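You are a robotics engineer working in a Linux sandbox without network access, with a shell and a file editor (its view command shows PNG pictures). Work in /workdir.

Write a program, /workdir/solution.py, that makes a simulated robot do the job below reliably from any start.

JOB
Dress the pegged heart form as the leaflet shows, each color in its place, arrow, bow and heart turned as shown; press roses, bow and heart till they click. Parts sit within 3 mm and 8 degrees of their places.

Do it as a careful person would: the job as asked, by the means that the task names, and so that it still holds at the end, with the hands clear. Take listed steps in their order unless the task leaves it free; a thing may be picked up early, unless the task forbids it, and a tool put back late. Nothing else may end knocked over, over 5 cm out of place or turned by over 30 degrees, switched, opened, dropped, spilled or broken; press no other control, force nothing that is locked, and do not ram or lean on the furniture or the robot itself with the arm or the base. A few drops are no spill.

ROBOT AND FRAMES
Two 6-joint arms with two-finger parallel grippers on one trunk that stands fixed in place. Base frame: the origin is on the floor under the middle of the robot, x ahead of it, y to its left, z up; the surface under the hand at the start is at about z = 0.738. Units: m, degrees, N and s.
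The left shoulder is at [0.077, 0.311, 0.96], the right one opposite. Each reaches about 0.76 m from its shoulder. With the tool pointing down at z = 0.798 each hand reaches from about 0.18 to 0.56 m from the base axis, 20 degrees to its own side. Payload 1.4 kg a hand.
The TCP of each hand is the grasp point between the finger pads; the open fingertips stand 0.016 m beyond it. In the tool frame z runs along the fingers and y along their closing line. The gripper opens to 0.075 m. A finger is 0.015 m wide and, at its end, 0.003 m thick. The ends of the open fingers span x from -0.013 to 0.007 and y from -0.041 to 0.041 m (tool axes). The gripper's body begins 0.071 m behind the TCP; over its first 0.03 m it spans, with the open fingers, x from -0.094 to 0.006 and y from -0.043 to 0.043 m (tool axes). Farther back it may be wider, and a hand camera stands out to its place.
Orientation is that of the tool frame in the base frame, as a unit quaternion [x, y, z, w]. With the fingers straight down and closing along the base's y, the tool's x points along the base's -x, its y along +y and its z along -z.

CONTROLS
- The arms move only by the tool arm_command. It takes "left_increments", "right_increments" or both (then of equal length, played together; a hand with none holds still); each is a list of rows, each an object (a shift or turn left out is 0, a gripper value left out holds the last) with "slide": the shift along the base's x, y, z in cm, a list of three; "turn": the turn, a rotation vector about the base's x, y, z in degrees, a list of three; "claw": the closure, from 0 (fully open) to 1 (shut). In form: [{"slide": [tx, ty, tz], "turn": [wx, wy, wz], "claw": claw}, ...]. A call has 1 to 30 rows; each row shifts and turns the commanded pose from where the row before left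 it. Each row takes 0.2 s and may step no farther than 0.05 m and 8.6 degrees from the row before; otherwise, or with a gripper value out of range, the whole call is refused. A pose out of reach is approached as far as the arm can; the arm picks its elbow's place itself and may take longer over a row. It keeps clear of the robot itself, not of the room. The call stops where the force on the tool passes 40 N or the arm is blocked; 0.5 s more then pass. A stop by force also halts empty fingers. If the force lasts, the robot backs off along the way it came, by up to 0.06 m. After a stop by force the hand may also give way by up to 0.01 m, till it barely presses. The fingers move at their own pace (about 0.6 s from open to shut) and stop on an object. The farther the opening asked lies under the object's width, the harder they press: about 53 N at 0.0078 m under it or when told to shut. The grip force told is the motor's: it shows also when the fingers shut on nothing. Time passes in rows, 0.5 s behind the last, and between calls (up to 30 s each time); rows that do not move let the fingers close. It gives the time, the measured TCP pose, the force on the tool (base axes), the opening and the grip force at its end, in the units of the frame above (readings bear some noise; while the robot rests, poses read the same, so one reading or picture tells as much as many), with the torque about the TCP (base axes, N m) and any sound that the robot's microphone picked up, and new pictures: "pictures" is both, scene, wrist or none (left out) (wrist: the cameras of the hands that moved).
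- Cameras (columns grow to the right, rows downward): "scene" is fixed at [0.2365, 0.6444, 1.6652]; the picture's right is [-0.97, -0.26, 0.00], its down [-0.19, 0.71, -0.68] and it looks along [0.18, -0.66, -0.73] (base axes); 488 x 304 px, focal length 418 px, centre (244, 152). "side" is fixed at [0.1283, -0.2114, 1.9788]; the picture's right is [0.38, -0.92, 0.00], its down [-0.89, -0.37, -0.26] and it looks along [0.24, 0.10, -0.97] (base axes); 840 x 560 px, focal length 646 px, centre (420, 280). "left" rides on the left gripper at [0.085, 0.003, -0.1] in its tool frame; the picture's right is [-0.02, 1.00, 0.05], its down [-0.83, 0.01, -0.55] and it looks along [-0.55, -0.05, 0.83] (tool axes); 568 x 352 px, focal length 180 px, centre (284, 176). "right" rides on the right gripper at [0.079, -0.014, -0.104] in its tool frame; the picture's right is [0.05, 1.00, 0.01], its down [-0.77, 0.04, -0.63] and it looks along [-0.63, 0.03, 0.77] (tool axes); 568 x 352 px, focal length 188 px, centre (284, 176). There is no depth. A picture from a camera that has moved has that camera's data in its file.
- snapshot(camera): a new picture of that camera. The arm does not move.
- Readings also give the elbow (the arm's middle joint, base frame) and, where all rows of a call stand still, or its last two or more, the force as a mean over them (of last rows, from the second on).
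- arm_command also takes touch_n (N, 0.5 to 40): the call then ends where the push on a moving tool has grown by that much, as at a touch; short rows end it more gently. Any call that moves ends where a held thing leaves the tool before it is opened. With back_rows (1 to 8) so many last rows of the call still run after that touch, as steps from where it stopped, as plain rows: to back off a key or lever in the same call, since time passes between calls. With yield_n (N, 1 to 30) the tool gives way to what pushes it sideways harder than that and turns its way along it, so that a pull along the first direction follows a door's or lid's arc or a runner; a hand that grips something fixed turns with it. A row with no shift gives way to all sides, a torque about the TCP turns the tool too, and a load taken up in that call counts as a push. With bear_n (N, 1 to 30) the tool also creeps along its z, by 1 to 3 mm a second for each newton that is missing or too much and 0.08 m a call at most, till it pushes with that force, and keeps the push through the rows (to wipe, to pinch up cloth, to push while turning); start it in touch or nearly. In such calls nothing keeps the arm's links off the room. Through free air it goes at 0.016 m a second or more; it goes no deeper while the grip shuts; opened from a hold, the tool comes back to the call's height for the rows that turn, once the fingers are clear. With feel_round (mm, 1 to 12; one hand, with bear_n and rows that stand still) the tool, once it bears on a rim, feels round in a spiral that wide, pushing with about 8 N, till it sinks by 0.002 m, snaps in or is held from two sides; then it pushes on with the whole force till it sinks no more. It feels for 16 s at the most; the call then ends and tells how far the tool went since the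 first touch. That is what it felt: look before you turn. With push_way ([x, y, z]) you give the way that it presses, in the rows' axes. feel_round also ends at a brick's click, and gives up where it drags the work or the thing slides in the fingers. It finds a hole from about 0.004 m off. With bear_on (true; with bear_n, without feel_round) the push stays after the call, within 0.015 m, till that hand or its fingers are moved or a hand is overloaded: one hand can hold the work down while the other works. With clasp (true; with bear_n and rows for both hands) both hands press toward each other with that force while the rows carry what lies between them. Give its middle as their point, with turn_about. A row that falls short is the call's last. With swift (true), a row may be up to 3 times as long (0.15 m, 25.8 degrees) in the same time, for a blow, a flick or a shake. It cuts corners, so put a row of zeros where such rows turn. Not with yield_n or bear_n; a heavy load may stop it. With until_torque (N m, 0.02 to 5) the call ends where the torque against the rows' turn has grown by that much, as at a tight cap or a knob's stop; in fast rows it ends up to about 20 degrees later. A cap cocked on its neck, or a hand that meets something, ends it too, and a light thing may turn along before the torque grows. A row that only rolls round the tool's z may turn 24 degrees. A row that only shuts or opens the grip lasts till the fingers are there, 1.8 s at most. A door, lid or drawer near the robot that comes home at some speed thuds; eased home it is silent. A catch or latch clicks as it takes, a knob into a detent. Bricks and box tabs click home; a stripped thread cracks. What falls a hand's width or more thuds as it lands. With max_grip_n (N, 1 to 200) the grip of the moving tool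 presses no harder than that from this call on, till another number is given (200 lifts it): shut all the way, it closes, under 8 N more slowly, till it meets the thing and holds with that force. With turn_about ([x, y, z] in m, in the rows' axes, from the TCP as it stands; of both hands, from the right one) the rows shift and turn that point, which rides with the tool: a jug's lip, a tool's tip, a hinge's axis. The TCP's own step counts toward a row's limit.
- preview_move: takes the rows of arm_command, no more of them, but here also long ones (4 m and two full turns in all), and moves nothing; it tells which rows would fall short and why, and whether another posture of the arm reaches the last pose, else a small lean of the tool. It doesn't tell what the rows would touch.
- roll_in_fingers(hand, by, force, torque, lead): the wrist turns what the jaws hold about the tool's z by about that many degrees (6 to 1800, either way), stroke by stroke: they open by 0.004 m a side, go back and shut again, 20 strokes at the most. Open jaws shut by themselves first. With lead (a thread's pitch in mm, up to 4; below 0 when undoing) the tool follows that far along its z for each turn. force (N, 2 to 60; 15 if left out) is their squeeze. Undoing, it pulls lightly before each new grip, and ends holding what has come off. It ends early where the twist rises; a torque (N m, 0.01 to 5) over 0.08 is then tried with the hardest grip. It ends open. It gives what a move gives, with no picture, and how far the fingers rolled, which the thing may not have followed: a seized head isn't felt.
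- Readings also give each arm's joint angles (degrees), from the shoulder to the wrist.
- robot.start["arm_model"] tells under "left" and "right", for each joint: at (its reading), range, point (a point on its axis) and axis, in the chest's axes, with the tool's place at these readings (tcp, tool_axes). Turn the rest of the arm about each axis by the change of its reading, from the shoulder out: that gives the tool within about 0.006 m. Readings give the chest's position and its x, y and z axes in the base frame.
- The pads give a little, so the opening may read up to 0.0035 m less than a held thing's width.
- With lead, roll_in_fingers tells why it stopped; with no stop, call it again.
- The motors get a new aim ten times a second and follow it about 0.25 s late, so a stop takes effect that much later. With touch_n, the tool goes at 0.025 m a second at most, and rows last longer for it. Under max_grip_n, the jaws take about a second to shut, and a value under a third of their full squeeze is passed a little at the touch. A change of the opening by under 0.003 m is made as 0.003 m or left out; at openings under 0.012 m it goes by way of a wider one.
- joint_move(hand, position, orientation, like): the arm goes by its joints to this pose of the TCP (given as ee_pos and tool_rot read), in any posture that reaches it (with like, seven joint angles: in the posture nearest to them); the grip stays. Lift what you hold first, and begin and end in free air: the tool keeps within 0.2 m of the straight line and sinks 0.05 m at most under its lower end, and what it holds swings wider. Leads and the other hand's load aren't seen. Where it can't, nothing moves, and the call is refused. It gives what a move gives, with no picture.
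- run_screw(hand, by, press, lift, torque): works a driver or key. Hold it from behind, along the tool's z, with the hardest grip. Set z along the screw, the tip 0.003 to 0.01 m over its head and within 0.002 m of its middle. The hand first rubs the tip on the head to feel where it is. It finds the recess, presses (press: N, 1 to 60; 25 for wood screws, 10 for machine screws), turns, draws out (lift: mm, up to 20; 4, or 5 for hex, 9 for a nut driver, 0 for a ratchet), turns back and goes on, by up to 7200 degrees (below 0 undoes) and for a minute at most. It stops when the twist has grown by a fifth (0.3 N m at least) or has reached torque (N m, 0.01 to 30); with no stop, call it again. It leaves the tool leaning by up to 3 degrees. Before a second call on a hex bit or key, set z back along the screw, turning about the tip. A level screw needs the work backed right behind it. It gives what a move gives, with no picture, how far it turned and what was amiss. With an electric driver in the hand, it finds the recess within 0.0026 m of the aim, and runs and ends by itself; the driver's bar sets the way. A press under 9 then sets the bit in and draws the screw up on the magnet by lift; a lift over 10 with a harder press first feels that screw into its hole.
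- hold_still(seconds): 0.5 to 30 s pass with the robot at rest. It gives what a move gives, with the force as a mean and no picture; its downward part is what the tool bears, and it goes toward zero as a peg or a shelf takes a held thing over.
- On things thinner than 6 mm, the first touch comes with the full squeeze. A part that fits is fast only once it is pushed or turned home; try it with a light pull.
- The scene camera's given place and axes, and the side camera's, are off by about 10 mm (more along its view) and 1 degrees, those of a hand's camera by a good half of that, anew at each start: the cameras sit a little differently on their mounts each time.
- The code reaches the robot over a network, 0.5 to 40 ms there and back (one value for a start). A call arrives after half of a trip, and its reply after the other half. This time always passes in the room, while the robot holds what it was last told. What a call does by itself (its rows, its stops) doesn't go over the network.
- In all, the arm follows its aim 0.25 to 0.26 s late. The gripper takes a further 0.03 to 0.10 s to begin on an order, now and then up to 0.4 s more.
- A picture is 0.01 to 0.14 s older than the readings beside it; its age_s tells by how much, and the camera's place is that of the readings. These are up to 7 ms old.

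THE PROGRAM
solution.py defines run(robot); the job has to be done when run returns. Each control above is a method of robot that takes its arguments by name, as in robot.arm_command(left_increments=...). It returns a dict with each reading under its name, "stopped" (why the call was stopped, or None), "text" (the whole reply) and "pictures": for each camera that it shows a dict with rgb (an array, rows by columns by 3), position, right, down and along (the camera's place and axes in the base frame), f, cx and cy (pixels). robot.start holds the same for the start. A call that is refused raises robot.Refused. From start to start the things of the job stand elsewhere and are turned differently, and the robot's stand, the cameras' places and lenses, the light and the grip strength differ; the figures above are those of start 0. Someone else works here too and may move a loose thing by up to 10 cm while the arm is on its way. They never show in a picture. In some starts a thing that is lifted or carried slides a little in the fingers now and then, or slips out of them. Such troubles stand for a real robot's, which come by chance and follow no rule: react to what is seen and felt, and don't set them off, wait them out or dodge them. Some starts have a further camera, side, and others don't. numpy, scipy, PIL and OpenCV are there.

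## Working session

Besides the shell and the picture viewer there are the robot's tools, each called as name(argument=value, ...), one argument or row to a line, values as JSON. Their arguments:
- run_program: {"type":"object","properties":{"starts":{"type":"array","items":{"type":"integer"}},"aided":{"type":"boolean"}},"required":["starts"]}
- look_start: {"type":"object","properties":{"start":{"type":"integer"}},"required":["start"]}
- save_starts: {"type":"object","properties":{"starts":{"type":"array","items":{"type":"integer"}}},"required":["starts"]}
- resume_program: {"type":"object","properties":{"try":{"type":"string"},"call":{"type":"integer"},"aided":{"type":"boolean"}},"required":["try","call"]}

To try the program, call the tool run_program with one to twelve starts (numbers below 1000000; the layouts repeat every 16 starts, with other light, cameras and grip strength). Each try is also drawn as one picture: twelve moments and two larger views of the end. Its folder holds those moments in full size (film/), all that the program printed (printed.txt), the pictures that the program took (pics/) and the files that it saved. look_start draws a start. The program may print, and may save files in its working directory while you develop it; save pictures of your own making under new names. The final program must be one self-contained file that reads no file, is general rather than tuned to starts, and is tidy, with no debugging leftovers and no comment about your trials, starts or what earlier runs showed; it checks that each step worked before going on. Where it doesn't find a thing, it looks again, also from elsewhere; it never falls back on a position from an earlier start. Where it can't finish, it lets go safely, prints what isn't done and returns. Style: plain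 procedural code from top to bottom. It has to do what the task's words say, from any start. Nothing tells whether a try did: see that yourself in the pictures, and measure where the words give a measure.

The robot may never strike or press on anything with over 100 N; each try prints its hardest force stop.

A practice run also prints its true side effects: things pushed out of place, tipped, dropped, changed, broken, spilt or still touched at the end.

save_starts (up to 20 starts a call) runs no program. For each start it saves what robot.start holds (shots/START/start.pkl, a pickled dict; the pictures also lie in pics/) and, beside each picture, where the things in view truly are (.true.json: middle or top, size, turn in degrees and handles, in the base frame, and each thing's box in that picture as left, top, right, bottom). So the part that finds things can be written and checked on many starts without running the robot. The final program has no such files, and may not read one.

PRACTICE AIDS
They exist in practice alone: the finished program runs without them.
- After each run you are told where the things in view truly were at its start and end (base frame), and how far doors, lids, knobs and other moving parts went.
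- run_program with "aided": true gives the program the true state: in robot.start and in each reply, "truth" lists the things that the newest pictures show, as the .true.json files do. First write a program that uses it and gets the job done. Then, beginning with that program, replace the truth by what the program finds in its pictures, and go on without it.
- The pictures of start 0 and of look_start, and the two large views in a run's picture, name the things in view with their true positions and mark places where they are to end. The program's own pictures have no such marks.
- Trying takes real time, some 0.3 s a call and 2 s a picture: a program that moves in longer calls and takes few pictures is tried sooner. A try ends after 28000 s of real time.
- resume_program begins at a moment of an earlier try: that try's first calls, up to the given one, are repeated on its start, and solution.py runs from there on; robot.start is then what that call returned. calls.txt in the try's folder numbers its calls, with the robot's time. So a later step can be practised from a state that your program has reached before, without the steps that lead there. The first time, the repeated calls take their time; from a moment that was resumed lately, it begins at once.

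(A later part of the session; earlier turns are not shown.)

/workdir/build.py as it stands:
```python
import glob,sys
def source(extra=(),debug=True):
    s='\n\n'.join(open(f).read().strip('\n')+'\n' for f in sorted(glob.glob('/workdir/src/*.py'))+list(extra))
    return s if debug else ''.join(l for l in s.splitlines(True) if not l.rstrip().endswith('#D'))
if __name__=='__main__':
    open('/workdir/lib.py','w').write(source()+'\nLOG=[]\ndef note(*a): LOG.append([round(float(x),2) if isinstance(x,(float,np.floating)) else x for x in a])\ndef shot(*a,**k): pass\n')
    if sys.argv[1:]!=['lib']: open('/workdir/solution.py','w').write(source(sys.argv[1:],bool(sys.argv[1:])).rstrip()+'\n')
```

```bash
cd /workdir && cat src/70_handle.py src/80_job.py
```

```text
# ---------------------------------------------------------------- handling

# By how many degrees a part is likely to pitch and yaw between the fingers.
PLAY = {"rose": (0.5, 0.01), "heart": (0.7, 6), "bow": (0.7, 6), "arrow": (0.7, 3)}


def is_clear(kind, agreement, share):
    """Whether colours and outline fit as well as they do on a part that stands level."""
    return agreement + share > 0.55 and (agreement + 2 * share > 1.5 if kind == "rose" else share > 0.33)


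def sight_part(world, view, part, reach, wary):
    """Measures a lying part afresh. Tells whether it still lies there; if wary, only where that is plain to see."""
    view, spread = unhidden(world, view, part), np.r_[reach / 2, reach / 2, 2.5 * MM, LYING[part["kind"]][3:5], 5 * DEG]
    rough, agreement, area = fit_colours(world, part["name"], part["pose"], [view], reach, np.diag(spread[:3]))
    pose, share = best_fit(fit_part(world, part["kind"], start, [view], spread, (4, 2.5, 1.5), frame(start[:3, 3]))
                           for start in (part["pose"], rough))
    note("sight", show(between(part["pose"], rough))[:3], agreement, show(between(part["pose"], pose))[[0, 1, 2, 5]], share)  #D
    shot(world, view, [(part["kind"], pose)], "sight")  #D
    if area == 0:    # it is hidden from the camera
        return not wary
    level = lean(pose) < 15 * DEG
    moved = norm(between(part["pose"], pose)[:2]) > reach
    doubtful = wary and level and (moved or not is_clear(part["kind"], agreement, share))
    misshapen = level and lacks_socket(world, [view], rough) if part["kind"] == "rose" else share < 0.5
    if doubtful or misshapen or agreement + share < 0.55:
        return False
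    socket_hidden = part["kind"] == "rose" and unit(view["camera"][:3, 3] - pose[:3, 3])[2] > 0.9
    part["pose"] = pose if share > 0.3 and level and not socket_hidden else rough
    return True


def vanished(world, view):
    """The loose parts in whose places the picture shows bare ground."""
    masks = [cover(view, [carry(part["pose"], corners) for _, corners in pieces_of(world, part["kind"])]) * view["free"]
             for part in loose_parts(world)]
    return [part for part, mask in zip(loose_parts(world), masks)
            if best_views([view], middle_of(world, part["name"], part["pose"]), 1)
            and (material(view, "ground") * mask).sum() > 0.8 * mask.sum() + 30]


def check_grip(world, arm, fresh=False, level=False):
    """Measures how the part sits in the fingers, when it is freshly gripped or has slid, and gives the picture.

    It is a mishap if the part is gone, or is not level where it has to be."""
    view, part = look(arm), arm["load"]
    if arm["width"] < 8 * MM:
        raise RuntimeError("the " + part["name"] + " has left the fingers")
    upward, seen = arm["pose"][2, :3], in_hand(view)
    ahead = unit(np.cross([0, 1, 0], upward))
    pivot = frame([0, 0, 0], np.array([ahead, np.cross(upward, ahead), upward]).T)
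    spread = np.array([3 * MM, 3 * MM, 2 * MM, 0.01 * DEG, *np.multiply(PLAY[part["kind"]], DEG)])
    local = dict(world, form=inv(arm["pose"]) @ world["form"])
    rough, agreement, _ = fit_colours(local, part["name"], arm["grip"], [seen], 0.012, (pivot[:3, :3] * spread[:3]).T)
    grip, share = best_fit(fit_part(world, part["kind"], start, [seen], spread, (4, 2.5, 1.5), pivot)
                           for start in (arm["grip"], rough))
    before, after = (project(seen, ends_of(world, part, each)) for each in (arm["grip"], grip))
    slide = norm(after - before, axis=1).max()
    note("grip", show(between(inv(pivot) @ arm["grip"], inv(pivot) @ rough))[:3], agreement, show(between(inv(pivot) @ arm["grip"], inv(pivot) @ grip)), share, "slide", slide, arm["width"], true_tilt(world, part))  #D
    if fresh or slide > (3.5 if part["kind"] == "bow" else 1.5):
        arm["grip"], part["pose"] = grip, arm["pose"] @ grip
    if level and not is_clear(part["kind"], agreement, share):
        raise RuntimeError("the " + part["name"] + " sits askew in the fingers")
    return view


def lift(world, arm):
    """Lifts the held part, after drawing it out from under whatever overhangs it."""
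    tool, part, blocks = arm["pose"], arm["load"], obstacles(world, arm)
    balls = np.vstack([hand_balls(tool, arm["width"]), part_balls(part["kind"], part["pose"], world["scale"])])
    enough = np.minimum(gaps_to(blocks, balls) - 1 * MM, 4 * MM)

    def crowding(step):
        ways = [step / 2] + [step + (withdrawn(tool, height) - tool)[:3, 3] for height in np.linspace(0, 0.04, 6)]
        gaps = np.min([gaps_to(blocks, balls + np.r_[way, 0]) for way in ways], 0)
        return (enough - gaps).clip(0).sum() + 0.1 * norm(step)
    step = min(np.vstack([np.zeros(3), turned((0.015, 0.003), (0.03, 0.003))[::2]]), key=crowding)
    if step.any():
        note("drawn out", step / MM)  #D
        glide(arm, frame(step) @ tool, 0.007, rest=0)
    glide(arm, frame(step) @ withdrawn(tool, 0.04), rest=0)


def pick(world, move):
    """Picks a part up. Tells whether it lay as expected; if not, it has been looked for again."""
    arm, part = move["arm"], move["part"]
    park(world, other_arm(world, arm))
    tool, lever = part["pose"] @ move["hold"], LEVERS[part["kind"]] / 3
    arm["plan"] = tool
    travel(world, arm, withdrawn(tool, 0.05), best_opening(world, arm, part, tool, move["width"]), 2, picture=True)
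    for height, reach in ((0.025, 0.016), (0, 0.008), (None, 0.006)):
        view, wary = look(arm), reach > 0.01 and world["doubts"] < 2
        gone = vanished(world, view) if sight_part(world, view, part, reach, wary) else [part]
        if gone and world["doubts"] < 4:    # what the search finds in the same place time and again is there
            world["doubts"] += 1
            note("GONE", [each["name"] for each in gone])  #D
            glide(arm, withdrawn(tool, 0.05))
            look_again(world, gone, view)
            return False
        tool = part["pose"] @ move["hold"]
        if height == 0:
            note("over", (inv(withdrawn(tool, 0.025)) @ arm["pose"])[:3, 3] / MM, (arm["width"] - move["width"]) / 2 / MM)  #D
            steer(arm, np.eye(4), withdrawn(tool, 0.025), lever, (arm["width"] - move["width"]) / 5)
        if height is not None:
            glide(arm, withdrawn(tool, height), 0.007, rest=2, picture=True)
    note("down", show(between(tool, arm["pose"])))  #D
    world["doubts"] = 0
    steer(arm, np.eye(4), tool, lever, (3 if part["kind"] == "rose" else 1.6) * MM)
    if norm(between(tool, arm["pose"])[:3]) > 8 * MM:
        raise RuntimeError("the hand does not get to the " + part["name"])
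    stay(arm, 4, width=0, picture=True)
    if arm["width"] < 8 * MM or (lean(part["pose"]) < 15 * DEG and abs(arm["width"] + MM - move["width"]) > 7 * MM):
        note("width", arm["width"], move["width"])  #D
        raise RuntimeError("the fingers did not close on the " + part["name"])
    arm.update(load=part, grip=grip_on(part["kind"], arm["pose"], part["pose"]), origin=part["pose"], clicks=0)
    check_grip(world, arm, fresh=True)
    lift(world, arm)
    return True


def locate_place(world, view, place):
    """Where this picture shows a place on the form, which may have been pushed a little."""
    form, share = fit_work(world, view, world["form"], world["form"] @ place)
    for radius in (7 * MM, 14 * MM):
        if share < 0.6:
            starts = [frame(shift) @ world["form"] for shift in layers(circle(radius, count=8), 0)]
            form, share = best_fit([fit_work(world, view, start, start @ place) for start in starts] + [(form, share)])
    note("form", show(between(world["form"] @ place, form @ place)), share)  #D
    if share < 0.4:
        raise RuntimeError("the form is not where it was")
    move_form(world, form)
    return form @ place


def feel_for_peg(arm, drop):
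    """Lets the part down by the shoulder, then feels round till it sinks onto its peg."""
    point, shoulder = arm["load"]["pose"][:3, 3], np.eye(6)[1]
    start = np.where(shoulder, arm["joints"] + friction(arm, arm["joints"]), arm["aim"])
    end = start - shoulder * drop / motion_matrix(arm, arm["joints"], point)[2, 1]
    command(arm, np.linspace(start, end, 6), touching=True)
    note("lowered", ((arm["pose"] @ arm["grip"])[:3, 3] - point) / MM, drop, arm["force"])  #D
    point = (arm["pose"] @ arm["grip"])[:3, 3]  #D
    play(arm, [{}] * 3, bear_n=14, feel_round=10, push_way=[0, 0, -1])
    note("felt", ((arm["pose"] @ arm["grip"])[:3, 3] - point) / MM, arm["clicks"])  #D
    reset_aim(arm)


def press(arm, sunk=np.inf):
    """Pushes the held part straight down till it clicks, and ever harder once it has sunk to a height.

    Tells whether it has clicked or borne the whole force."""
    joints, aim, forces = arm["joints"], arm["aim"], (12, 19, 26, 32, 38)
    give = motion_matrix(arm, joints, arm["load"]["pose"][:3, 3])[2] / STIFFNESS
    for force in forces:
        stopped = command(arm, [(arm["aim"] + joints - force * give) / 2] + [joints - force * give] * 3, touching=True)
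        if stopped or arm["clicks"] or arm["load"]["pose"][2, 3] > sunk:
            break
    note("pressed", force, arm["force"], (arm["load"]["pose"][2, 3] - sunk) / MM, arm["clicks"] > 0)  #D
    if not stopped:
        command(arm, np.linspace(arm["aim"], joints if arm["clicks"] else aim, 4)[1:], touching=True)
    return arm["clicks"] > 0 or force == forces[-1]


def dab(arm, spot):
    """Lifts the held part a little and sets it lightly down on a spot, by the shoulder and the wrist alone."""
    point, joints, shoulder = arm["load"]["pose"][:3, 3], arm["joints"], np.eye(6)[1]
    effect, drag = motion_matrix(arm, joints, point)[:3] * [0, 1, 0, 1, 1, 0], friction(arm, joints)
    change = np.linalg.lstsq(effect, spot - point, rcond=1e-6)[0]
    here = joints + (1 - shoulder) * np.clip(arm["aim"] - joints, -1.5 * drag, 1.5 * drag)
    lead, rise = (1 - shoulder) * drag * np.sign(change) * (np.abs(change) > 0.03 * DEG), shoulder * MM / effect[2, 1]
    over, on = here + change - shoulder * drag + 4 * rise, here + change + shoulder * drag
    depth = np.clip(7 * effect[2, 1] ** 2 / STIFFNESS[1] / MM, 4, 8)    # a folded arm is stiffer
    descent = [on + height * rise for height in np.linspace(1.5, -depth, 4)]
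    return command(arm, [np.where(shoulder, over, here)] + [over + lead] * 3 + descent, touching=True)


def dab_for_peg(arm, top, view, count):
    """Sets the held part down where the peg's top most likely is, again and again, till it sinks and is pressed home.

    The place is least sure along the camera's line of sight. Tells whether the part clicked."""
    flat, ahead = arm["load"]["kind"] != "rose", unit((top - view["camera"][:3, 3])[:2])
    grid = box(np.arange(-7, 7, 0.2), np.arange(-5, 5, 0.2), (0,))[:, :2]
    spots = top[:2] + (grid - [1.1 if flat else 0.7, 0]) * MM @ [ahead, [-ahead[1], ahead[0]]]
    chances, heights = (1 + norm(grid / [1.7, 1.4 if flat else 1], axis=1) ** 2 / 8) ** -5, [top[2] - 1 * MM]
    for _ in range(count):
        level = np.median(heights)
        if dab(arm, np.r_[spots[chances.argmax()], level]) or arm["clicks"]:
            break
        point = arm["load"]["pose"][:3, 3]
        note("dab", (spots[chances.argmax()] - top[:2]) / MM, (point - top) / MM, arm["force"][2])  #D
        sunk = point[2] < level - 2.2 * MM and norm(point[:2] - top[:2]) < 8 * MM
        caught = np.abs(arm["aim"] - arm["joints"])[3:5].max() > 1.6 * DEG
        if (sunk or caught) and press(arm, level - 4.5 * MM):
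            break
        heights.append(point[2])
        chances *= 1 - 0.9 * np.exp(-(norm(spots - point[:2], axis=1) / ((0.85 if flat else 1.3) * MM)) ** 2)
    return arm["clicks"] > 0


def seat(world, move):
    """Puts the held part on its peg and presses it home."""
    arm, part = move["arm"], move["part"]
    peg_top = (ARROW_PEG_TOP if part["kind"] == "heart" else PEG_TOP) * world["scale"] * MM
    place, arm["plan"] = inv(world["form"]) @ move["goal"], move["goal"] @ inv(arm["grip"])
    travel(world, arm, withdrawn(arm["plan"], 0.045), rest=2, picture=True)
    goal, arrow = locate_place(world, check_grip(world, arm, level=True), place), part["kind"] == "arrow"
    for attempt in range(7 if arrow else 4):
        glide(arm, raised(goal @ inv(arm["grip"]), 0.018), 0.007, picture=True)
        view = check_grip(world, arm, fresh=attempt == 2, level=attempt > 0)
        top = raised(locate_place(world, view, place), peg_top)
        top = nudged(top, world["chance"].normal(0, [0.7 * MM, 0.7 * MM, 0, 0, 0, 0.4 * DEG]) * (attempt > 1))
        note("before", show(between(top, part["pose"])))  #D
        steer(arm, arm["grip"], top, LEVERS[part["kind"]], 0.5 * MM, 6 * MM)
        if arrow or not dab_for_peg(arm, top[:3, 3], view, 16 + 12 * attempt):
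            feel_for_peg(arm, max(part["pose"][2, 3] - top[2, 3] + 6 * MM, 0))
        if arm["clicks"]:
            return
        view = check_grip(world, arm)
        goal = locate_place(world, view, place)
        note("LOWERED", attempt, show(between(goal, part["pose"])), arm["force"])  #D
        shot(world, view, [(part["kind"], part["pose"]), ("peg", goal)], "low")  #D
        misses = ends_of(world, part, part["pose"]) - ends_of(world, part, goal)
        if misses[:, 2].max() > (4.5 + 2 * attempt * arrow) * MM:
            # It rests on the peg's top, which tells how far from the camera it is.
            ray = unit(part["pose"][:3, 3] - view["camera"][:3, 3])
            part["pose"][:3, 3] += ray * np.clip(0.7 * (peg_top - misses[:, 2].max()) / ray[2], -3 * MM, 3 * MM)
            arm["grip"] = inv(arm["pose"]) @ part["pose"]
        elif norm(misses[:, :2].mean(0)) < 3 * MM:
            if misses[:, 2].min() < 4.5 * MM if arrow else press(arm) and arm["clicks"]:
                return
    raise RuntimeError("the " + part["name"] + " does not go home")


def let_go(world, arm):
    part, arm["load"] = arm["load"], None
    stay(arm, 3, width=best_opening(world, arm, part, arm["pose"], arm["width"]))
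    glide(arm, withdrawn(arm["pose"], 0.05), picture=True)


def set_down(world, arm, goal, rest):
    """Lets the held part go at a pose on the board or the table, and sees whether it comes to rest as expected."""
    part = arm["load"]
    tool = arm["plan"] = goal @ inv(arm["grip"])
    travel(world, arm, withdrawn(tool, 0.04), rest=2, picture=True)
    check_grip(world, arm)
    for step, short in ((0.005, 9 * MM), (0.003, 0), (0.002, 0)):
        gap = part_balls(part["kind"], part["pose"], world["scale"])[:, 2].min() - ground_height(world, tool[:3, 3])
        if gap > short + 2 * MM:
            glide(arm, frame([*tool[:2, 3], arm["pose"][2, 3] - gap + short], tool[:3, :3]), step, touching=True)
    note("set down", show(between(goal, part["pose"])), arm["force"])  #D
    let_go(world, arm)
    part["pose"] = rest
    if max(lean(rest), lean(arm["origin"])) > 15 * DEG or not sight_part(world, look(arm), part, 0.016, wary=True):
        look_again(world, [part])


def slide_form(world, arm, hold, motion):
    """Takes the form by its band and slides it over the board."""
    tool, width = world["form"] @ hold, 2 * HALF_BAND * world["scale"] * MM
    note("===== slide form", arm["name"], tool[:3, 3], show(between(world["form"], motion @ world["form"])))  #D
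    park(world, other_arm(world, arm))
    arm["plan"] = tool
    travel(world, arm, withdrawn(tool, 0.05), best_opening(world, arm, None, tool, width), 2, picture=True)
    tool = locate_place(world, look(arm), hold)
    glide(arm, tool, 0.007, rest=2)
    steer(arm, np.eye(4), tool, 0.02, 2 * MM)
    stay(arm, 4, width=0)
    note("band", arm["width"], width)  #D
    if abs(arm["width"] - width) > 7 * MM:
        raise RuntimeError("the fingers did not close on the form")
    world["may slide"] = False
    tool, goal = arm["pose"], raised(motion @ arm["pose"], 2 * MM)
    glide(arm, goal, 0.004, rest=2)
    steer(arm, np.eye(4), goal, 0.1, 2.5 * MM)
    move_form(world, arm["pose"] @ inv(tool) @ world["form"])
    let_go(world, arm)
    views = study(world, arm, world["form"][:3, 3], 0.04, 3)
    find_form_again(world, views)
    for view in views:
        locate_place(world, view, np.eye(4))



# ---------------------------------------------------------------- the job

def is_done(world, step):
    return any(part.get("step") == step for part in world["parts"])


def relay(world, move):
    note("===== relay", describe(move), move["goal"][:2, 3] * 100, lean(move["goal"]) / DEG)  #D
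    if pick(world, move):
        set_down(world, move["arm"], move["goal"], move["rest"])


def make_way(world, parts, target):
    """Brings one of these parts to where it can be taken better, or else clears a neighbour away."""
    neighbours = [each for each in loose_parts(world) if each["name"] != parts[0]["name"]
                  and norm(each["pose"][:3, 3] - parts[0]["pose"][:3, 3]) < 0.11]
    for part in parts + sorted(neighbours, key=lambda each: norm(each["pose"][:3, 3] - parts[0]["pose"][:3, 3])):
        if move := relay_move(world, part, target):
            return relay(world, move)
    raise RuntimeError("no way to take the " + parts[0]["name"])


def mount(world, move, step):
    """Seats the held part, lets it go and checks it. An arrow that is not down on its pegs stays a loose part."""
    part = move["part"]
    seat(world, move)
    part.update(step=step, place=place_of(world, step[1]))
    let_go(world, move["arm"])
    part["pose"], view = world["form"] @ part["place"], look(move["arm"])
    if is_astray(world, [view], part):
        if part["kind"] != "arrow":
            raise RuntimeError("the " + part["name"] + " is not seen in its place")
        part["pose"] = arrow_on_form(world, view, part, part["pose"])
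        del part["step"], part["place"]


def work_on(world, step):
    """Does the next thing that a step of the leaflet needs."""
    name, target = step[0], world["form"] @ place_of(world, step[1])
    parts = [part for part in loose_parts(world) if part["name"] == name]
    if not parts:
        raise RuntimeError("no " + name + " in sight")
    doubtful = [part for part in parts if lean(part["pose"]) > 15 * DEG and not part["seen close"]]
    move = min(filter(None, (direct_move(world, part, part["pose"], target) for part in parts)),
               key=lambda move: move["cost"], default=None)
    move and note("=====", describe(move))  #D
    if move is None and doubtful:
        look_again(world, doubtful[:1])
    elif move is None:
        make_way(world, parts, target)
    elif move["cost"] > 6 and (easier := relay_move(world, move["part"], target)) and easier["cost"] + 2 < move["cost"]:
        relay(world, easier)
    elif pick(world, move):
        mount(world, move, step)


def free_hands(world):
    """Puts down what a hand still holds, and lifts the hands clear."""
    for arm in world["arms"].values():
        part = arm["load"]
        if part and "place" not in part and arm["width"] > 8 * MM:
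            glide(arm, raised(arm["pose"], 0.04))
            set_down(world, arm, arm["origin"], arm["origin"])
        if arm["load"] or arm["pose"][2, 3] < world["table"] + 0.09:
            let_go(world, arm)


def explore(world):
    """Measures the arms and finds form, board, leaflet and parts."""
    views = get_bearings(world)
    map_room(world, views)
    find_parts(world, views)
    world["may slide"] = True


def look_over(world):
    """Looks at the finished work from several sides."""
    middle = world["form"][:3, 3]
    views = study(world, nearest_arm(world, middle), middle, 0.05, 5)
    astray = [part for part in world["parts"] if is_astray(world, views, part)]
    forget(world, astray)
    if astray:
        raise RuntimeError("the " + astray[0]["name"] + " is not in its place")


def dress_form(world):
    """Always works on the first of the leaflet's steps that is not done, and takes stock after every mishap."""
    patience, shaken = 110, False
    while patience > 0:
        patience -= 1
        try:
            if shaken:
                free_hands(world)
                take_stock(world)
                shaken = False
            save_world(world)  #D
            if world["may slide"] and (slide := form_slide(world)):
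                slide_form(world, *slide)
            world["may slide"] = False
            steps = [step for step in STEPS if not is_done(world, step)]
            if not steps:
                return look_over(world)
            work_on(world, steps[0])
        except world["mishaps"] as mishap:
            print("Trying again:", mishap)
            note("MISHAP", mishap)  #D
            patience, shaken = patience - 4, True
        for arm in world["arms"].values():
            arm["failures"] += [arm["plan"]] * (shaken and arm["plan"] is not None)
            arm["plan"] = None


def attempt(world, action, *arguments):
    """Tries an action up to three times. Tells whether it went through."""
    for _ in range(3):
        try:
            action(world, *arguments)
            return True
        except world["mishaps"] as mishap:
            print("Held up:", mishap)
    return False


def run(robot):
    robot = wrap_robot(robot)  #D
    world = dict(arms={name: new_arm(robot, name) for name in ("left", "right")}, furniture=[], parts=[],
                 form=frame([0, 0, TABLE_HEIGHT + 0.028]), table=TABLE_HEIGHT + 0.04, doubts=0,
                 chance=np.random.default_rng(1), mishaps=(RuntimeError, robot.Refused))
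    if attempt(world, explore):
        attempt(world, dress_form)
        attempt(world, free_hands)
    for arm in world["arms"].values():
        attempt(world, park, arm)
    undone = [step[0] for step in STEPS if not is_done(world, step)]
    print("Not done: " + ", ".join(undone) if undone else "The form is dressed.")
```

```bash
cd /workdir && cat src/25_space.py src/45_survey.py; cat dev.py | head -80
```

```text
# ---------------------------------------------------------------- keeping clear

def tool_turn(yaw, tilt=0.0, bank=0.0):
    """The hand pointing down and facing the yaw, with its fingers tilted ahead and banked sideways."""
    return spin(2, yaw) @ spin(0, bank) @ spin(1, -tilt) @ DOWN


def bearing(arm, point):
    return np.arctan2(point[1] - arm["base"][1], point[0] - arm["base"][0])


def block(pose, half_sizes, radius=0.0):
    """An obstacle: a box, widened by a radius along its x and y."""
    return np.r_[inv(pose)[:3].ravel(), half_sizes, radius]


def blocks_of(kind, pose, scale):
    blocks = []
    for a, b, radius, bottom, top in BULK[kind]:
        run, size = np.subtract(b, a), scale * MM
        middle = frame(np.r_[a + run / 2, (bottom + top) / 2] * size, spin(2, np.arctan2(run[1], run[0])))
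        blocks.append(block(pose @ middle, np.array([norm(run), 0, top - bottom]) * size / 2, radius * size))
    return blocks


def gaps_to(blocks, balls):
    """For each block, its distance from the nearest ball (x, y, z, radius)."""
    blocks = np.asarray(blocks)
    local = blocks[:, :12].reshape(-1, 3, 4) @ np.c_[balls[:, :3], np.ones(len(balls))].T
    x, y, z = (np.abs(local) - blocks[:, 12:15, None]).transpose(1, 0, 2)
    flat = np.hypot(x.clip(0), y.clip(0)) + np.maximum(x, y).clip(None, 0) - blocks[:, 15:]
    return (np.hypot(flat.clip(0), z.clip(0)) + np.maximum(flat, z).clip(None, 0) - balls[:, 3]).min(1)


def finger_balls():
    """Points on a finger's edges; those far from the TCP get a radius, as their places are less sure."""
    z = np.array([16, 8, 0, -8, -16, -26, -36, -46, -56, -70])
    thick = np.interp(-z, [-16, 6, 16, 51, 56], [3, 5, 7, 22, 24])
    back = np.interp(-z, [-16, 31, 46, 56], [-8, -45, -66, -94])
    corners = [(8 + 0 * z, 0 * z), (8 + 0 * z, thick), (back, 0 * z), (back, thick), (4 + back / 2, thick)]
    return np.vstack([np.c_[x, y, z, 0.06 * (np.hypot(x, z) - 50).clip(0)] for x, y in corners]) * MM


FINGER = finger_balls()
PALM = np.array([[x, y, -91, 20] for x in (-16, -46, -76) for y in (-36, 0, 36)]
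                + [[-44, 0, -130, 32], [-44, 0, -166, 45], [20, 0, -112, 12], [45, 0, -108, 12]]
                + [[x, side * y, z, radius] for side in (1, -1)
                   for x, y, z, radius in ((-88, 50, -74, 10), (68, 8, -104, 15), (86, 9, -124, 12))]) * MM


def hand_balls(pose, width):
    finger = FINGER + [0, width / 2, 0, 0]
    hand = np.vstack([finger, finger * [1, -1, 1, 1], PALM])
    return np.c_[carry(pose, hand[:, :3]), hand[:, 3]]


def arm_balls(arm, joints, width):
    """The hand and its arm as balls."""
    _, shoulder, elbow, wrist = chain(arm, joints)[1][:4]
    limbs = np.vstack([np.linspace(shoulder, elbow, 5)[3:], np.linspace(elbow, wrist, 5)[1:]])
    return np.vstack([hand_balls(true_pose(arm, joints), width), np.c_[limbs, [0.05] * 5 + [0.07]]])


def part_balls(kind, pose, scale):
    """Points on a part's surface."""
    points = np.vstack([layers(circle(radius, centre, 8), bottom, top) for a, b, radius, bottom, top in BULK[kind]
                        for centre in np.linspace(a, b, 1 + int(norm(np.subtract(a, b)) / 20))])
    return np.c_[carry(pose, points * scale * MM), np.zeros(len(points))]


def other_arm(world, arm):
    return world["arms"]["left" if arm["name"] == "right" else "right"]


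def part_blocks(world, parts):
    return [bulk for part in parts for bulk in blocks_of(part["kind"], part["pose"], world["scale"])]


TABLE_BLOCK, PLATE_BLOCK = 0, 1


def obstacles(world, arm, apart_from=()):
    """All that an arm has to keep clear of, beginning with the table, the robot's plate and its mast."""
    other = other_arm(world, arm)
    blocks = [block(frame([0, 0, world["table"] - 0.5]), [2, 2, 0.5]),
              block(frame(arm["chest"] - 0.13 * UP), [PLATE_FRONT + 6 * MM, 0.441, 0.042]),
              block(frame(arm["chest"]), [0, 0, 1], 0.04)] + world["furniture"]
    blocks += [block(frame(each["base"] - [0, 0, 0.03]), [0, 0, 0.08], 0.05) for each in (arm, other)]
    if not any(thing is other for thing in apart_from):
        balls = arm_balls(other, other["joints"], other["width"])[2 * len(FINGER):]
        blocks += [block(frame(ball[:3]), [0, 0, ball[3]], ball[3]) for ball in balls]
        blocks.append(block(other["pose"] @ frame([-0.02, 0, -0.028]), [0.03, 0.055, 0.044]))
    if "scale" in world:
        blocks += blocks_of("form", world["form"], world["scale"])
    parts = [part for part in world["parts"] if not any(part is thing for thing in (arm["load"], *apart_from))]
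    return np.array(blocks + part_blocks(world, parts))


def clearance(world, arm, blocks, joints, width):
    balls = arm_balls(arm, joints, width)
    if arm["load"]:
        pose = true_pose(arm, joints) @ arm["grip"]
        balls = np.vstack([balls, part_balls(arm["load"]["kind"], pose, world["scale"])])
    return gaps_to(blocks, balls).min()


def stance_path(arm, stances):
    """Joint readings, a row apart, along straight lines between stances."""
    path = []
    for a, b in zip(stances, stances[1:]):
        rows = max(np.hypot((b[0] - a[0]) * (max(a[1], b[1]) + 0.05), norm(b[1:3] - a[1:3])) / 0.04,
                   (abs(b[0] - a[0] + b[5] - a[5]) + norm(b[3:5] - a[3:5])) / (7.5 * DEG))
        for share in np.linspace(0, 1, int(np.ceil(rows)) + 1)[1:]:
            stance = a + (b - a) * share
            stance[1] = min(stance[1], np.sqrt(max(0.5155 ** 2 - stance[2] ** 2, 0)))
            path.append(joints_of(stance))
    return path


def travel(world, arm, goal, width=None, rest=1, **options):
    """Takes the hand through free air to a pose: directly, or else up, across and down."""
    reset_aim(arm)
    blocks, span = obstacles(world, arm), max(arm["width"], width or 0)
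    ends = [stance_of(arm, chain(arm, joints)[0]) for joints in (arm["joints"], readings_for(arm, goal))]
    heights = [pose[2, 3] - world["table"] for pose in (arm["pose"], goal)]
    best = None
    for height, reach in ((0, 1), (0.14, 1), (0.19, 1), (0.19, 0.3), (0.25, 0.25), (0.32, 0.22)):
        above = [end + np.eye(6)[2] * max(height - now, 0) for end, now in zip(ends, heights)]
        drawn_in = [np.r_[end[0], min(end[1], reach), end[2:]] for end in above]
        across = stance_path(arm, [above[0], drawn_in[0], drawn_in[1], above[1]])
        path = stance_path(arm, [ends[0], above[0]]) + across + stance_path(arm, [above[1], ends[1]])
        checks = [joints_of(above[0])] + across
        checks += [(a + b) / 2 for a, b in zip(checks, checks[1:])]
        room = min(clearance(world, arm, blocks, joints, span) for joints in checks)
        if best is None or room > best[0] + 2 * MM:
            best = room, path
        if room > 0.022:
            break
    if best[0] < 0:
        raise RuntimeError("the arm's way is not free")
    path = [arm["joints"]] + best[1]
    if len(path) > 1:
        path.insert(-1, 0.3 * path[-2] + 0.7 * path[-1])
        path.insert(1, 0.6 * path[0] + 0.4 * path[1])
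    follow(arm, path[1:] or path, rest, width=width, **options)


def park(world, arm):
    point = arm["base"] + [0.19, 0.2 * arm["side"], 0.03]
    if norm(arm["pose"][:3, 3] - point) > 0.04:
        travel(world, arm, frame(point, tool_turn(bearing(arm, point))), rest=0)


def viewpoint(arm, target, distance, rotation, ahead=22 * DEG):
    """The tool pose at which the camera sees a point, that far ahead of the tool's own direction."""
    way = np.array([-np.sin(ahead), 0, np.cos(ahead)])
    return frame(target - rotation @ (arm["mount"][:3, 3] + distance * way), rotation)


def usable(world, arm, blocks, pose, margin):
    joints = readings_for(arm, pose)
    return joint_room(joints) > 3 * DEG and clearance(world, arm, blocks, joints, OPENING) > margin


def look_round(world, arm, aside=0):
    """Pictures of the table from high up, two of them with the fingers shut."""
    park(world, other_arm(world, arm))
    near = [(0.27, swing, 5) for swing in (50, 20, -10, -35, -60)]
    far = [(0.37, swing, 12) for swing in (-50, -30, -10, 10, 35)]
    views = []
    for index, (reach, swing, tilt) in enumerate(near + far):
        swing = (swing + aside) * DEG * arm["side"]
        pose = frame(arm["base"] + [reach * np.cos(swing), reach * np.sin(swing), 0.04], tool_turn(swing, tilt * DEG))
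        travel(world, arm, pose, 0 if index in (1, 3) else OPENING, rest=3, picture=True)
        views.append(look(arm))
    return views


def take_pictures(world, arm, poses):
    views = []
    while poses:
        park(world, other_arm(world, arm))
        nearest = np.argmin([np.abs(readings_for(arm, pose) - arm["joints"]).max() for pose in poses])
        travel(world, arm, poses.pop(nearest), OPENING, rest=3, picture=True)
        views.append(look(arm))
    return views


def nearest_arm(world, point):
    """The arm that can best look at a point."""
    return min(world["arms"].values(), key=lambda arm: abs(norm((point - arm["base"])[:2]) - 0.35))


def study(world, arm, point, scatter, count):
    """Pictures of a spot from several sides."""
    chance, blocks, poses = world["chance"], obstacles(world, arm, [other_arm(world, arm)]), []
    for _ in range(3000):
        target = point + np.r_[chance.uniform(-scatter, scatter, 2), 0]
        turn = tool_turn(*(chance.uniform([-70, -20, -22], [70, 35, 22]) * DEG + [bearing(arm, target), 0, 0]))
        pose = viewpoint(arm, target, chance.uniform(0.22, 0.45), turn)
        unknown = "leaflet" not in world and carry(inv(world["form"]), pose[:3, 3])[1] > 0.06
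        sight = np.linspace(np.r_[point, 0], np.r_[(pose @ arm["mount"])[:3, 3], 0.04], 8)[1:]
        if (pose[2, 3] > world["form"][2, 3] + 0.09 and not unknown and gaps_to(blocks, sight)[PLATE_BLOCK] > 0
                and usable(world, arm, blocks, pose, 0.03)):
            poses.append(pose)
        if len(poses) == 2 * count:
            break
    return take_pictures(world, arm, sorted(poses, key=lambda pose: norm(pose[:3, 3] - point))[:count])


def survey(world):
    """Pictures of the board and its surroundings, each time from somewhere else."""
    views = []
    for arm in world["arms"].values():
        blocks, poses = obstacles(world, arm, [other_arm(world, arm)]), []
        for reach, tilt, shown in ((0.2, -6, 0.22), (0.29, 3, 0.35), (0.39, 12, 0.5)):
            for swing in (np.arange(-80, 60, 26) + world["chance"].uniform(0, 26)) * DEG:
                ahead = spin(2, swing)[:, 0]
                pose = frame(arm["base"] + reach * ahead, tool_turn(swing, tilt * DEG))
                near = depth_in(world["board outline"], arm["base"] + shown * ahead) > -0.13
                if near and usable(world, arm, blocks, pose, 0.03):
                    poses.append(pose)
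        views += take_pictures(world, arm, poses)
    return views


def balance_roughly(arm, views):
    """Sets a camera's colour balance by taking the room to be a warm grey on the whole."""
    colours = np.log(np.vstack([view["rgb"][view["free"] > 0][::37] for view in views]) + 1.0)
    arm["balance"] = np.float32([1.01, 1, 0.97] / np.exp(np.median(colours - colours.mean(1, keepdims=True), 0)))
    for view in views:
        view.update(balance=arm["balance"], maps={})


def balance_colours(world, arm, views):
    """Sets a camera's colour balance by the board inside the form."""
    views = [view for view in views if view["hand"] == arm["name"]]
    spots = carry(world["form"], layers(circle(15, (0, 10)), -FORM_HEIGHT) * MM)[:, None]
    colours = np.vstack([sample(view["rgb"], project(view, spots))[sample(view["free"], project(view, spots)) > 0.9]
                         for view in views])
    arm["balance"] = BOARD_COLOUR / np.float32(np.percentile(colours, range(25, 76), 0).mean(0))
    for view in views:
        view.update(balance=arm["balance"], maps={})


def get_bearings(world):
    """Finds the form and measures both arms and their cameras against it. Gives all the pictures."""
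    arms, views = list(world["arms"].values()), []
    for arm in arms:
        seen = look_round(world, arm)
        measure_mount(arm, seen)
        for view in seen:
            place_view(view, arm)
        balance_roughly(arm, seen)
        views += seen
    if not sum(sight_form(view, world) for view in views):
        views += [view for arm in arms for view in look_round(world, arm, 12)]
        if not sum(sight_form(view, world) for view in views):
            raise RuntimeError("the form is not in sight")
    for arm in reversed(arms):
        calibrate(world, views)
        seen = study(world, arm, world["form"][:3, 3], 0.06, 11)
        if sum(sight_form(view, world) for view in seen) < 7:
            seen += study(world, arm, world["form"][:3, 3], 0.04, 11)
            if not sum(sight_form(view, world) for view in seen):
                raise RuntimeError("the " + arm["name"] + " camera does not show the form")
        views += seen
    calibrate(world, views)
    world["table"] = world["board"] - BOARD_THICKNESS
    for arm in arms:
        balance_colours(world, arm, views)
    return views

# ---- development only
import pickle as _pk, time as _time
np.set_printoptions(precision=2,suppress=True,linewidth=200)
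class Rec:
    def __init__(s,robot):
        s.r=robot;s.start=robot.start;s.Refused=robot.Refused;s.f=open('calls.pkl','wb');s.last=robot.start;s.n=0;s.t=robot.start.get('t',0);s.put('start',{},robot.start)
    def put(s,name,k,r):
        r=dict(r);r['pictures']={a:dict(b,rgb=cv2.imencode('.png',b['rgb'],[cv2.IMWRITE_PNG_COMPRESSION,1])[1]) for a,b in r.get('pictures',{}).items()}
        _pk.dump((name,k,r),s.f);s.f.flush()
    def __getattr__(s,name):
        def f(**k):
            if _time.time()-_T0>_LIMIT[0] or s.n>1000: raise TimeoutError('watchdog')
            try: r=getattr(s.r,name)(**k)
            except s.Refused as e:
                s.put(name,k,{'refused':str(e)});note('REFUSED',name,str(e)[:200]);raise
            s.n+=1;s.put(name,k,r);s.last=r;s.t=r.get('t',s.t)
            x=[l for l in r['text'].split('\n') if not l.startswith(('t:','left_','right_','chest','left joints','right joints','stops so far'))]
            if name!='preview_move' and (x or r['stopped']): note('  reply:',[l[:150] for l in x] or r['stopped'])
            return r
        return f
_T0=_time.time();_LIMIT=[9000]
_log=open('log.txt','w');_R=[None]
def note(*a):
    print(f'[{_R[0].n} {_R[0].t:.0f}]' if _R[0] else '',*[round(float(x),4) if isinstance(x,(float,np.floating)) else x for x in a],file=_log,flush=True)
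def wrap_robot(robot):
    _R[0]=Rec(robot);return _R[0]
def things(name): return [t for t in _R[0].last.get('truth',[]) if t['name'].endswith(name)]
def tool_at(p,yaw,tilt): return frame(p,spin(2,yaw*DEG)@spin(1,-tilt*DEG)@DOWN)
def save_world(world):
    w=dict(world,arms={k:dict(a,robot=None,picture=None) for k,a in world['arms'].items()},mishaps=None)
    _pk.dump(w,open(f'w{_R[0].n}.pkl','wb'))
def load_world(robot,path):
    w=_pk.load(open(path,'rb'));w['mishaps']=(RuntimeError,robot.Refused);w.setdefault('doubts',0);w.setdefault('chance',np.random.default_rng(1))
    for a in w['arms'].values(): a['robot']=robot;take_readings(a,robot.start);a['picture']=None;a.setdefault('failures',[]);a.setdefault('plan',None)
    for p in w['parts']: p.setdefault('seen close',False)
    return w
def describe(m):
    a=m['arm'];T=m['part']['pose']@m['hold'];m=dict(m,grip=grip_on(m['part']['kind'],T,m['part']['pose']));U=m['goal']@inv(m['grip'])
    return f"{m['part']['name']} {m['part']['pose'][:2,3]*100} {a['name'][0].upper()} tilt{np.degrees(np.arcsin(-T[2,0])):.0f}>{np.degrees(np.arcsin(-U[2,0])):.0f} roll{readings_for(a,T)[5]/DEG:.0f}>{readings_for(a,U)[5]/DEG:.0f}"+(f" w{m['width']/MM:.0f} x{inv(m['grip'])[0,3]/MM:.0f} bank{np.degrees(np.arcsin(T[2,1])):.0f}" if m['part']['kind']!='rose' else '')+f" ={m['cost']:.1f}"
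def truth_parts(world,T=None):
    T=T or _R[0].last['truth'];f=[t for t in T if 'form' in t['name']]
    if f and 'G' not in world: f=f[0];world['G']=world['form']@inv(frame([*f['centre'][:2],f['foot_top_z'][0]+.02*world['scale']],spin(2,f['yaw']*DEG)))
    o=[];s=world['scale']*MM
    for t in T:
        k=t['name'].split()[-1]
        if k in SHAPES:
            off,dy={'rose':((0,0),0),'heart':((0,0),-24.3),'bow':((-4,12.5),0),'arrow':((1,0),0)}[k]
            o.append(dict(kind=k,pose=world['G']@frame(t['centre'],spin(2,t['yaw']*DEG)@spin(0,t['tilt']*DEG))@frame([off[0]*s,off[1]*s,-t['size'][2]/2],spin(2,dy*DEG))))
    return o
_shots=[0]
def shot(world,view,items,tag='',half=None):
    P=[project(view,carry(T,p)) for k,T in items for _,p,_ in silhouette(view,pieces_of(world,k) if k!='peg' else [('x',layers(circle(2.5),0,9)*MM)],T)]
    uv=np.vstack(P) if P else view['centre'][None];c=(uv.min(0)+uv.max(0))/2;h=half or np.abs(uv-c).max()*1.2+6
    im=cv2.warpAffine(view['rgb'],np.array([[h/150,0,c[0]-h],[0,h/150,c[1]-h]]),(300,300),flags=cv2.INTER_CUBIC|cv2.WARP_INVERSE_MAP)
    for u in (uv-c+h)*150/h: cv2.circle(im,(int(u[0]+.5),int(u[1]+.5)),0,(255,255,0))
    im=im[::-1,::-1,::-1].copy();cv2.putText(im,f'{_R[0].n if _R[0] else ""} {tag}',(3,14),0,.45,(255,255,0));cv2.imwrite(f's{_shots[0]:03d}.png',im);_shots[0]+=1
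def show(c): return np.asarray(c)*np.repeat([1e3,1/DEG],3)
def true_tilt(world,part):
    T=things(part['kind'])
    if not T: return ''
    t=min(T,key=lambda t:norm(t['centre']-part['pose'][:3,3]));return f"true tilt {t['tilt']} yaw {t['yaw']} mine {lean(part['pose'])/DEG:.1f}"
def start_truth(i):
    import json,glob
    o=[]
    for f in glob.glob(f'/workdir/shots/{i}/pics/*.true.json'):
        for t in json.load(open(f))['things']:
            t.pop('box',None)
            if t not in o:o.append(t)
    return o
```

View /workdir/start0/pics/000_side.png

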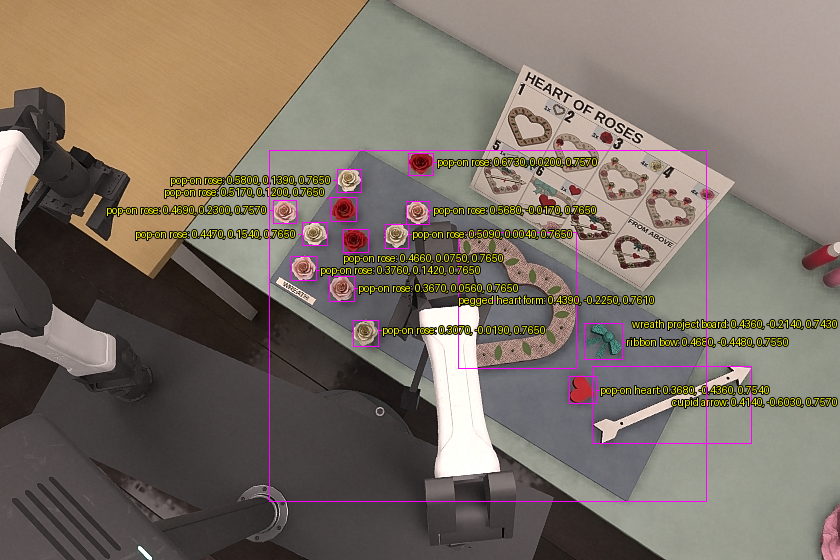

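```bash
cd /workdir && cp -r src src_v10 && python3 build.py && python3 - <<'E'
import ast,re,builtins
s=open('solution.py').read()
t=ast.parse(s)
print(len(s.splitlines()),'lines; max len',max(map(len,s.splitlines())))
print([ (i+1,l) for i,l in enumerate(s.splitlines()) if re.search(r'\b(note|shot|save_world|wrap_robot|truth|open|pickle|show|describe)\(',l) or '#D' in l])
names=[n.id for n in ast.walk(t) if isinstance(n,ast.Name) and isinstance(n.ctx,ast.Load)]
defs=[n.name for n in t.body if isinstance(n,ast.FunctionDef)]+[x.id for n in t.body if isinstance(n,ast.Assign) for x in ast.walk(n) if isinstance(x,ast.Name) and isinstance(x.ctx,ast.Store)]
print('unused',[d for d in defs if d not in names])
stored=set(n.id for n in ast.walk(t) if isinstance(n,ast.Name) and isinstance(n.ctx,ast.Store))|set(n.name for n in ast.walk(t) if isinstance(n,(ast.FunctionDef,ast.ExceptHandler)))|set(n.arg for n in ast.walk(t) if isinstance(n,ast.arg))|set((a.asname or a.name) for n in ast.walk(t) if isinstance(n,(ast.Import,ast.ImportFrom)) for a in n.names)
print('undefined',set(names)-stored-set(dir(builtins)))
for f in ast.walk(t):
    if isinstance(f,ast.FunctionDef):
        L=set(n.id for n in ast.walk(f) if isinstance(n,ast.Name) and isinstance(n.ctx,ast.Load))
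        S=set(n.id for n in ast.walk(f) if isinstance(n,ast.Name) and isinstance(n.ctx,ast.Store))|set(a.arg for a in f.args.args)
        u=S-L-{'_'}
        if u: print(f.name,u)
import solution
E
grep -n "#" solution.py | grep -v "# -----" | cut -c1-170; python3 -m pyflakes solution.py 2>&1 | head
```

```text
2116 lines; max len 120
[]
unused []
undefined set()
stance_path {'arm'}
114:# The form's frame lies in its top face, with y from the tip to the lobes. Leaves (x, y, slant) and pegs
115:# run anticlockwise from the tip.
151:# A part's frame lies in its bottom face, at its hole; the arrow's lies under its peg, with x toward the head.
152:# Its shape is a list of convex pieces, each with the name of the map in which it stands out.
163:ROSE_TILTS = {0: 0.0, 30: 0.25, 62: 0.15, 98: 0.25, 148: 0.15, 180: 0.15}    # how a rose may lie, each with a penalty
180:# The room that a part takes, as round-ended bars: the two ends, the radius, bottom and top.
189:TABLE_HEIGHT, BOARD_THICKNESS = 0.738, 8.7 * MM    # the first is only a guess to begin the measuring with
192:# The leaflet's steps: which part goes where in the form's frame (x, y, z in mm, turn).
207:FRICTION = np.array([0.35, 0.58, 1.1, 0.8, 0.6, 0.6]) * DEG        # by how much a joint trails its aim
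208:BACKLASH = np.array([0.17, 0.09, 0.03, 0.05, 0.12, 0.07]) * DEG    # by how much a link trails its motor
209:FLEX = np.array([0, 0.06, 0.15, 0.3, 0.17, 0]) * DEG               # per N m of the arm's own weight
210:STIFFNESS = np.array([80, 80, 80, 10, 10, 10])                     # N m for each radian off the aim
212:PLATE_FRONT = 0.16                                                 # of the plate on which the arms stand
801:# Outline of the right hand's shut fingers, and of the slide that rides with the first, in the tool frame.
1063:LEVERS = {"rose": 0.0, "heart": 0.02, "bow": 0.02, "arrow": 0.116}    # how far out a part's heading matters
1114:    if name in ("pink rose", "cream rose"):    # in the shade, petals look like the form's band
1458:# Ways to grip the flat parts: the point between the fingers (mm), the fingertips' height, the hand's heading
1459:# in the part's frame, the part's width there, and a cost.
1467:# Banked sideways, the hand reaches farther.
1490:    if np.sin(lean(pose)) > 0.2:    # a lying rose can be righted only if it lies along the fingers
1497:        away = np.array([-0.55 * np.sin(tilt), 0, -1])    # this keeps the bloom's middle between the pads' edges
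1531:    # The robot itself keeps the hand off its plate, as if the fingers were wide open.
1534:    # All but the fingertips keep above the board's height, wherever they are.
1540:    # A stretched elbow counts most, as the arm then can't be steered finely.
1727:# By how many degrees a part is likely to pitch and yaw between the fingers.
1742:    if area == 0:    # it is hidden from the camera
1814:        if gone and world["doubts"] < 4:    # what the search finds in the same place time and again is there
1883:    depth = np.clip(7 * effect[2, 1] ** 2 / STIFFNESS[1] / MM, 4, 8)    # a folded arm is stiffer
1931:            # It rests on the peg's top, which tells how far from the camera it is.
python3.13: No module named pyflakes
```

```bash
cd /workdir && sed -i 's/stance_path(arm, /stance_path(/g' src/25_space.py && grep -n "stance_path" src/*.py && python3 build.py dev.py && python3 -c "import solution"
```

```text
src/25_space.py:108:def stance_path(stances):
src/25_space.py:131:        across = stance_path([above[0], drawn_in[0], drawn_in[1], above[1]])
src/25_space.py:132:        path = stance_path([ends[0], above[0]]) + across + stance_path([above[1], ends[1]])
```

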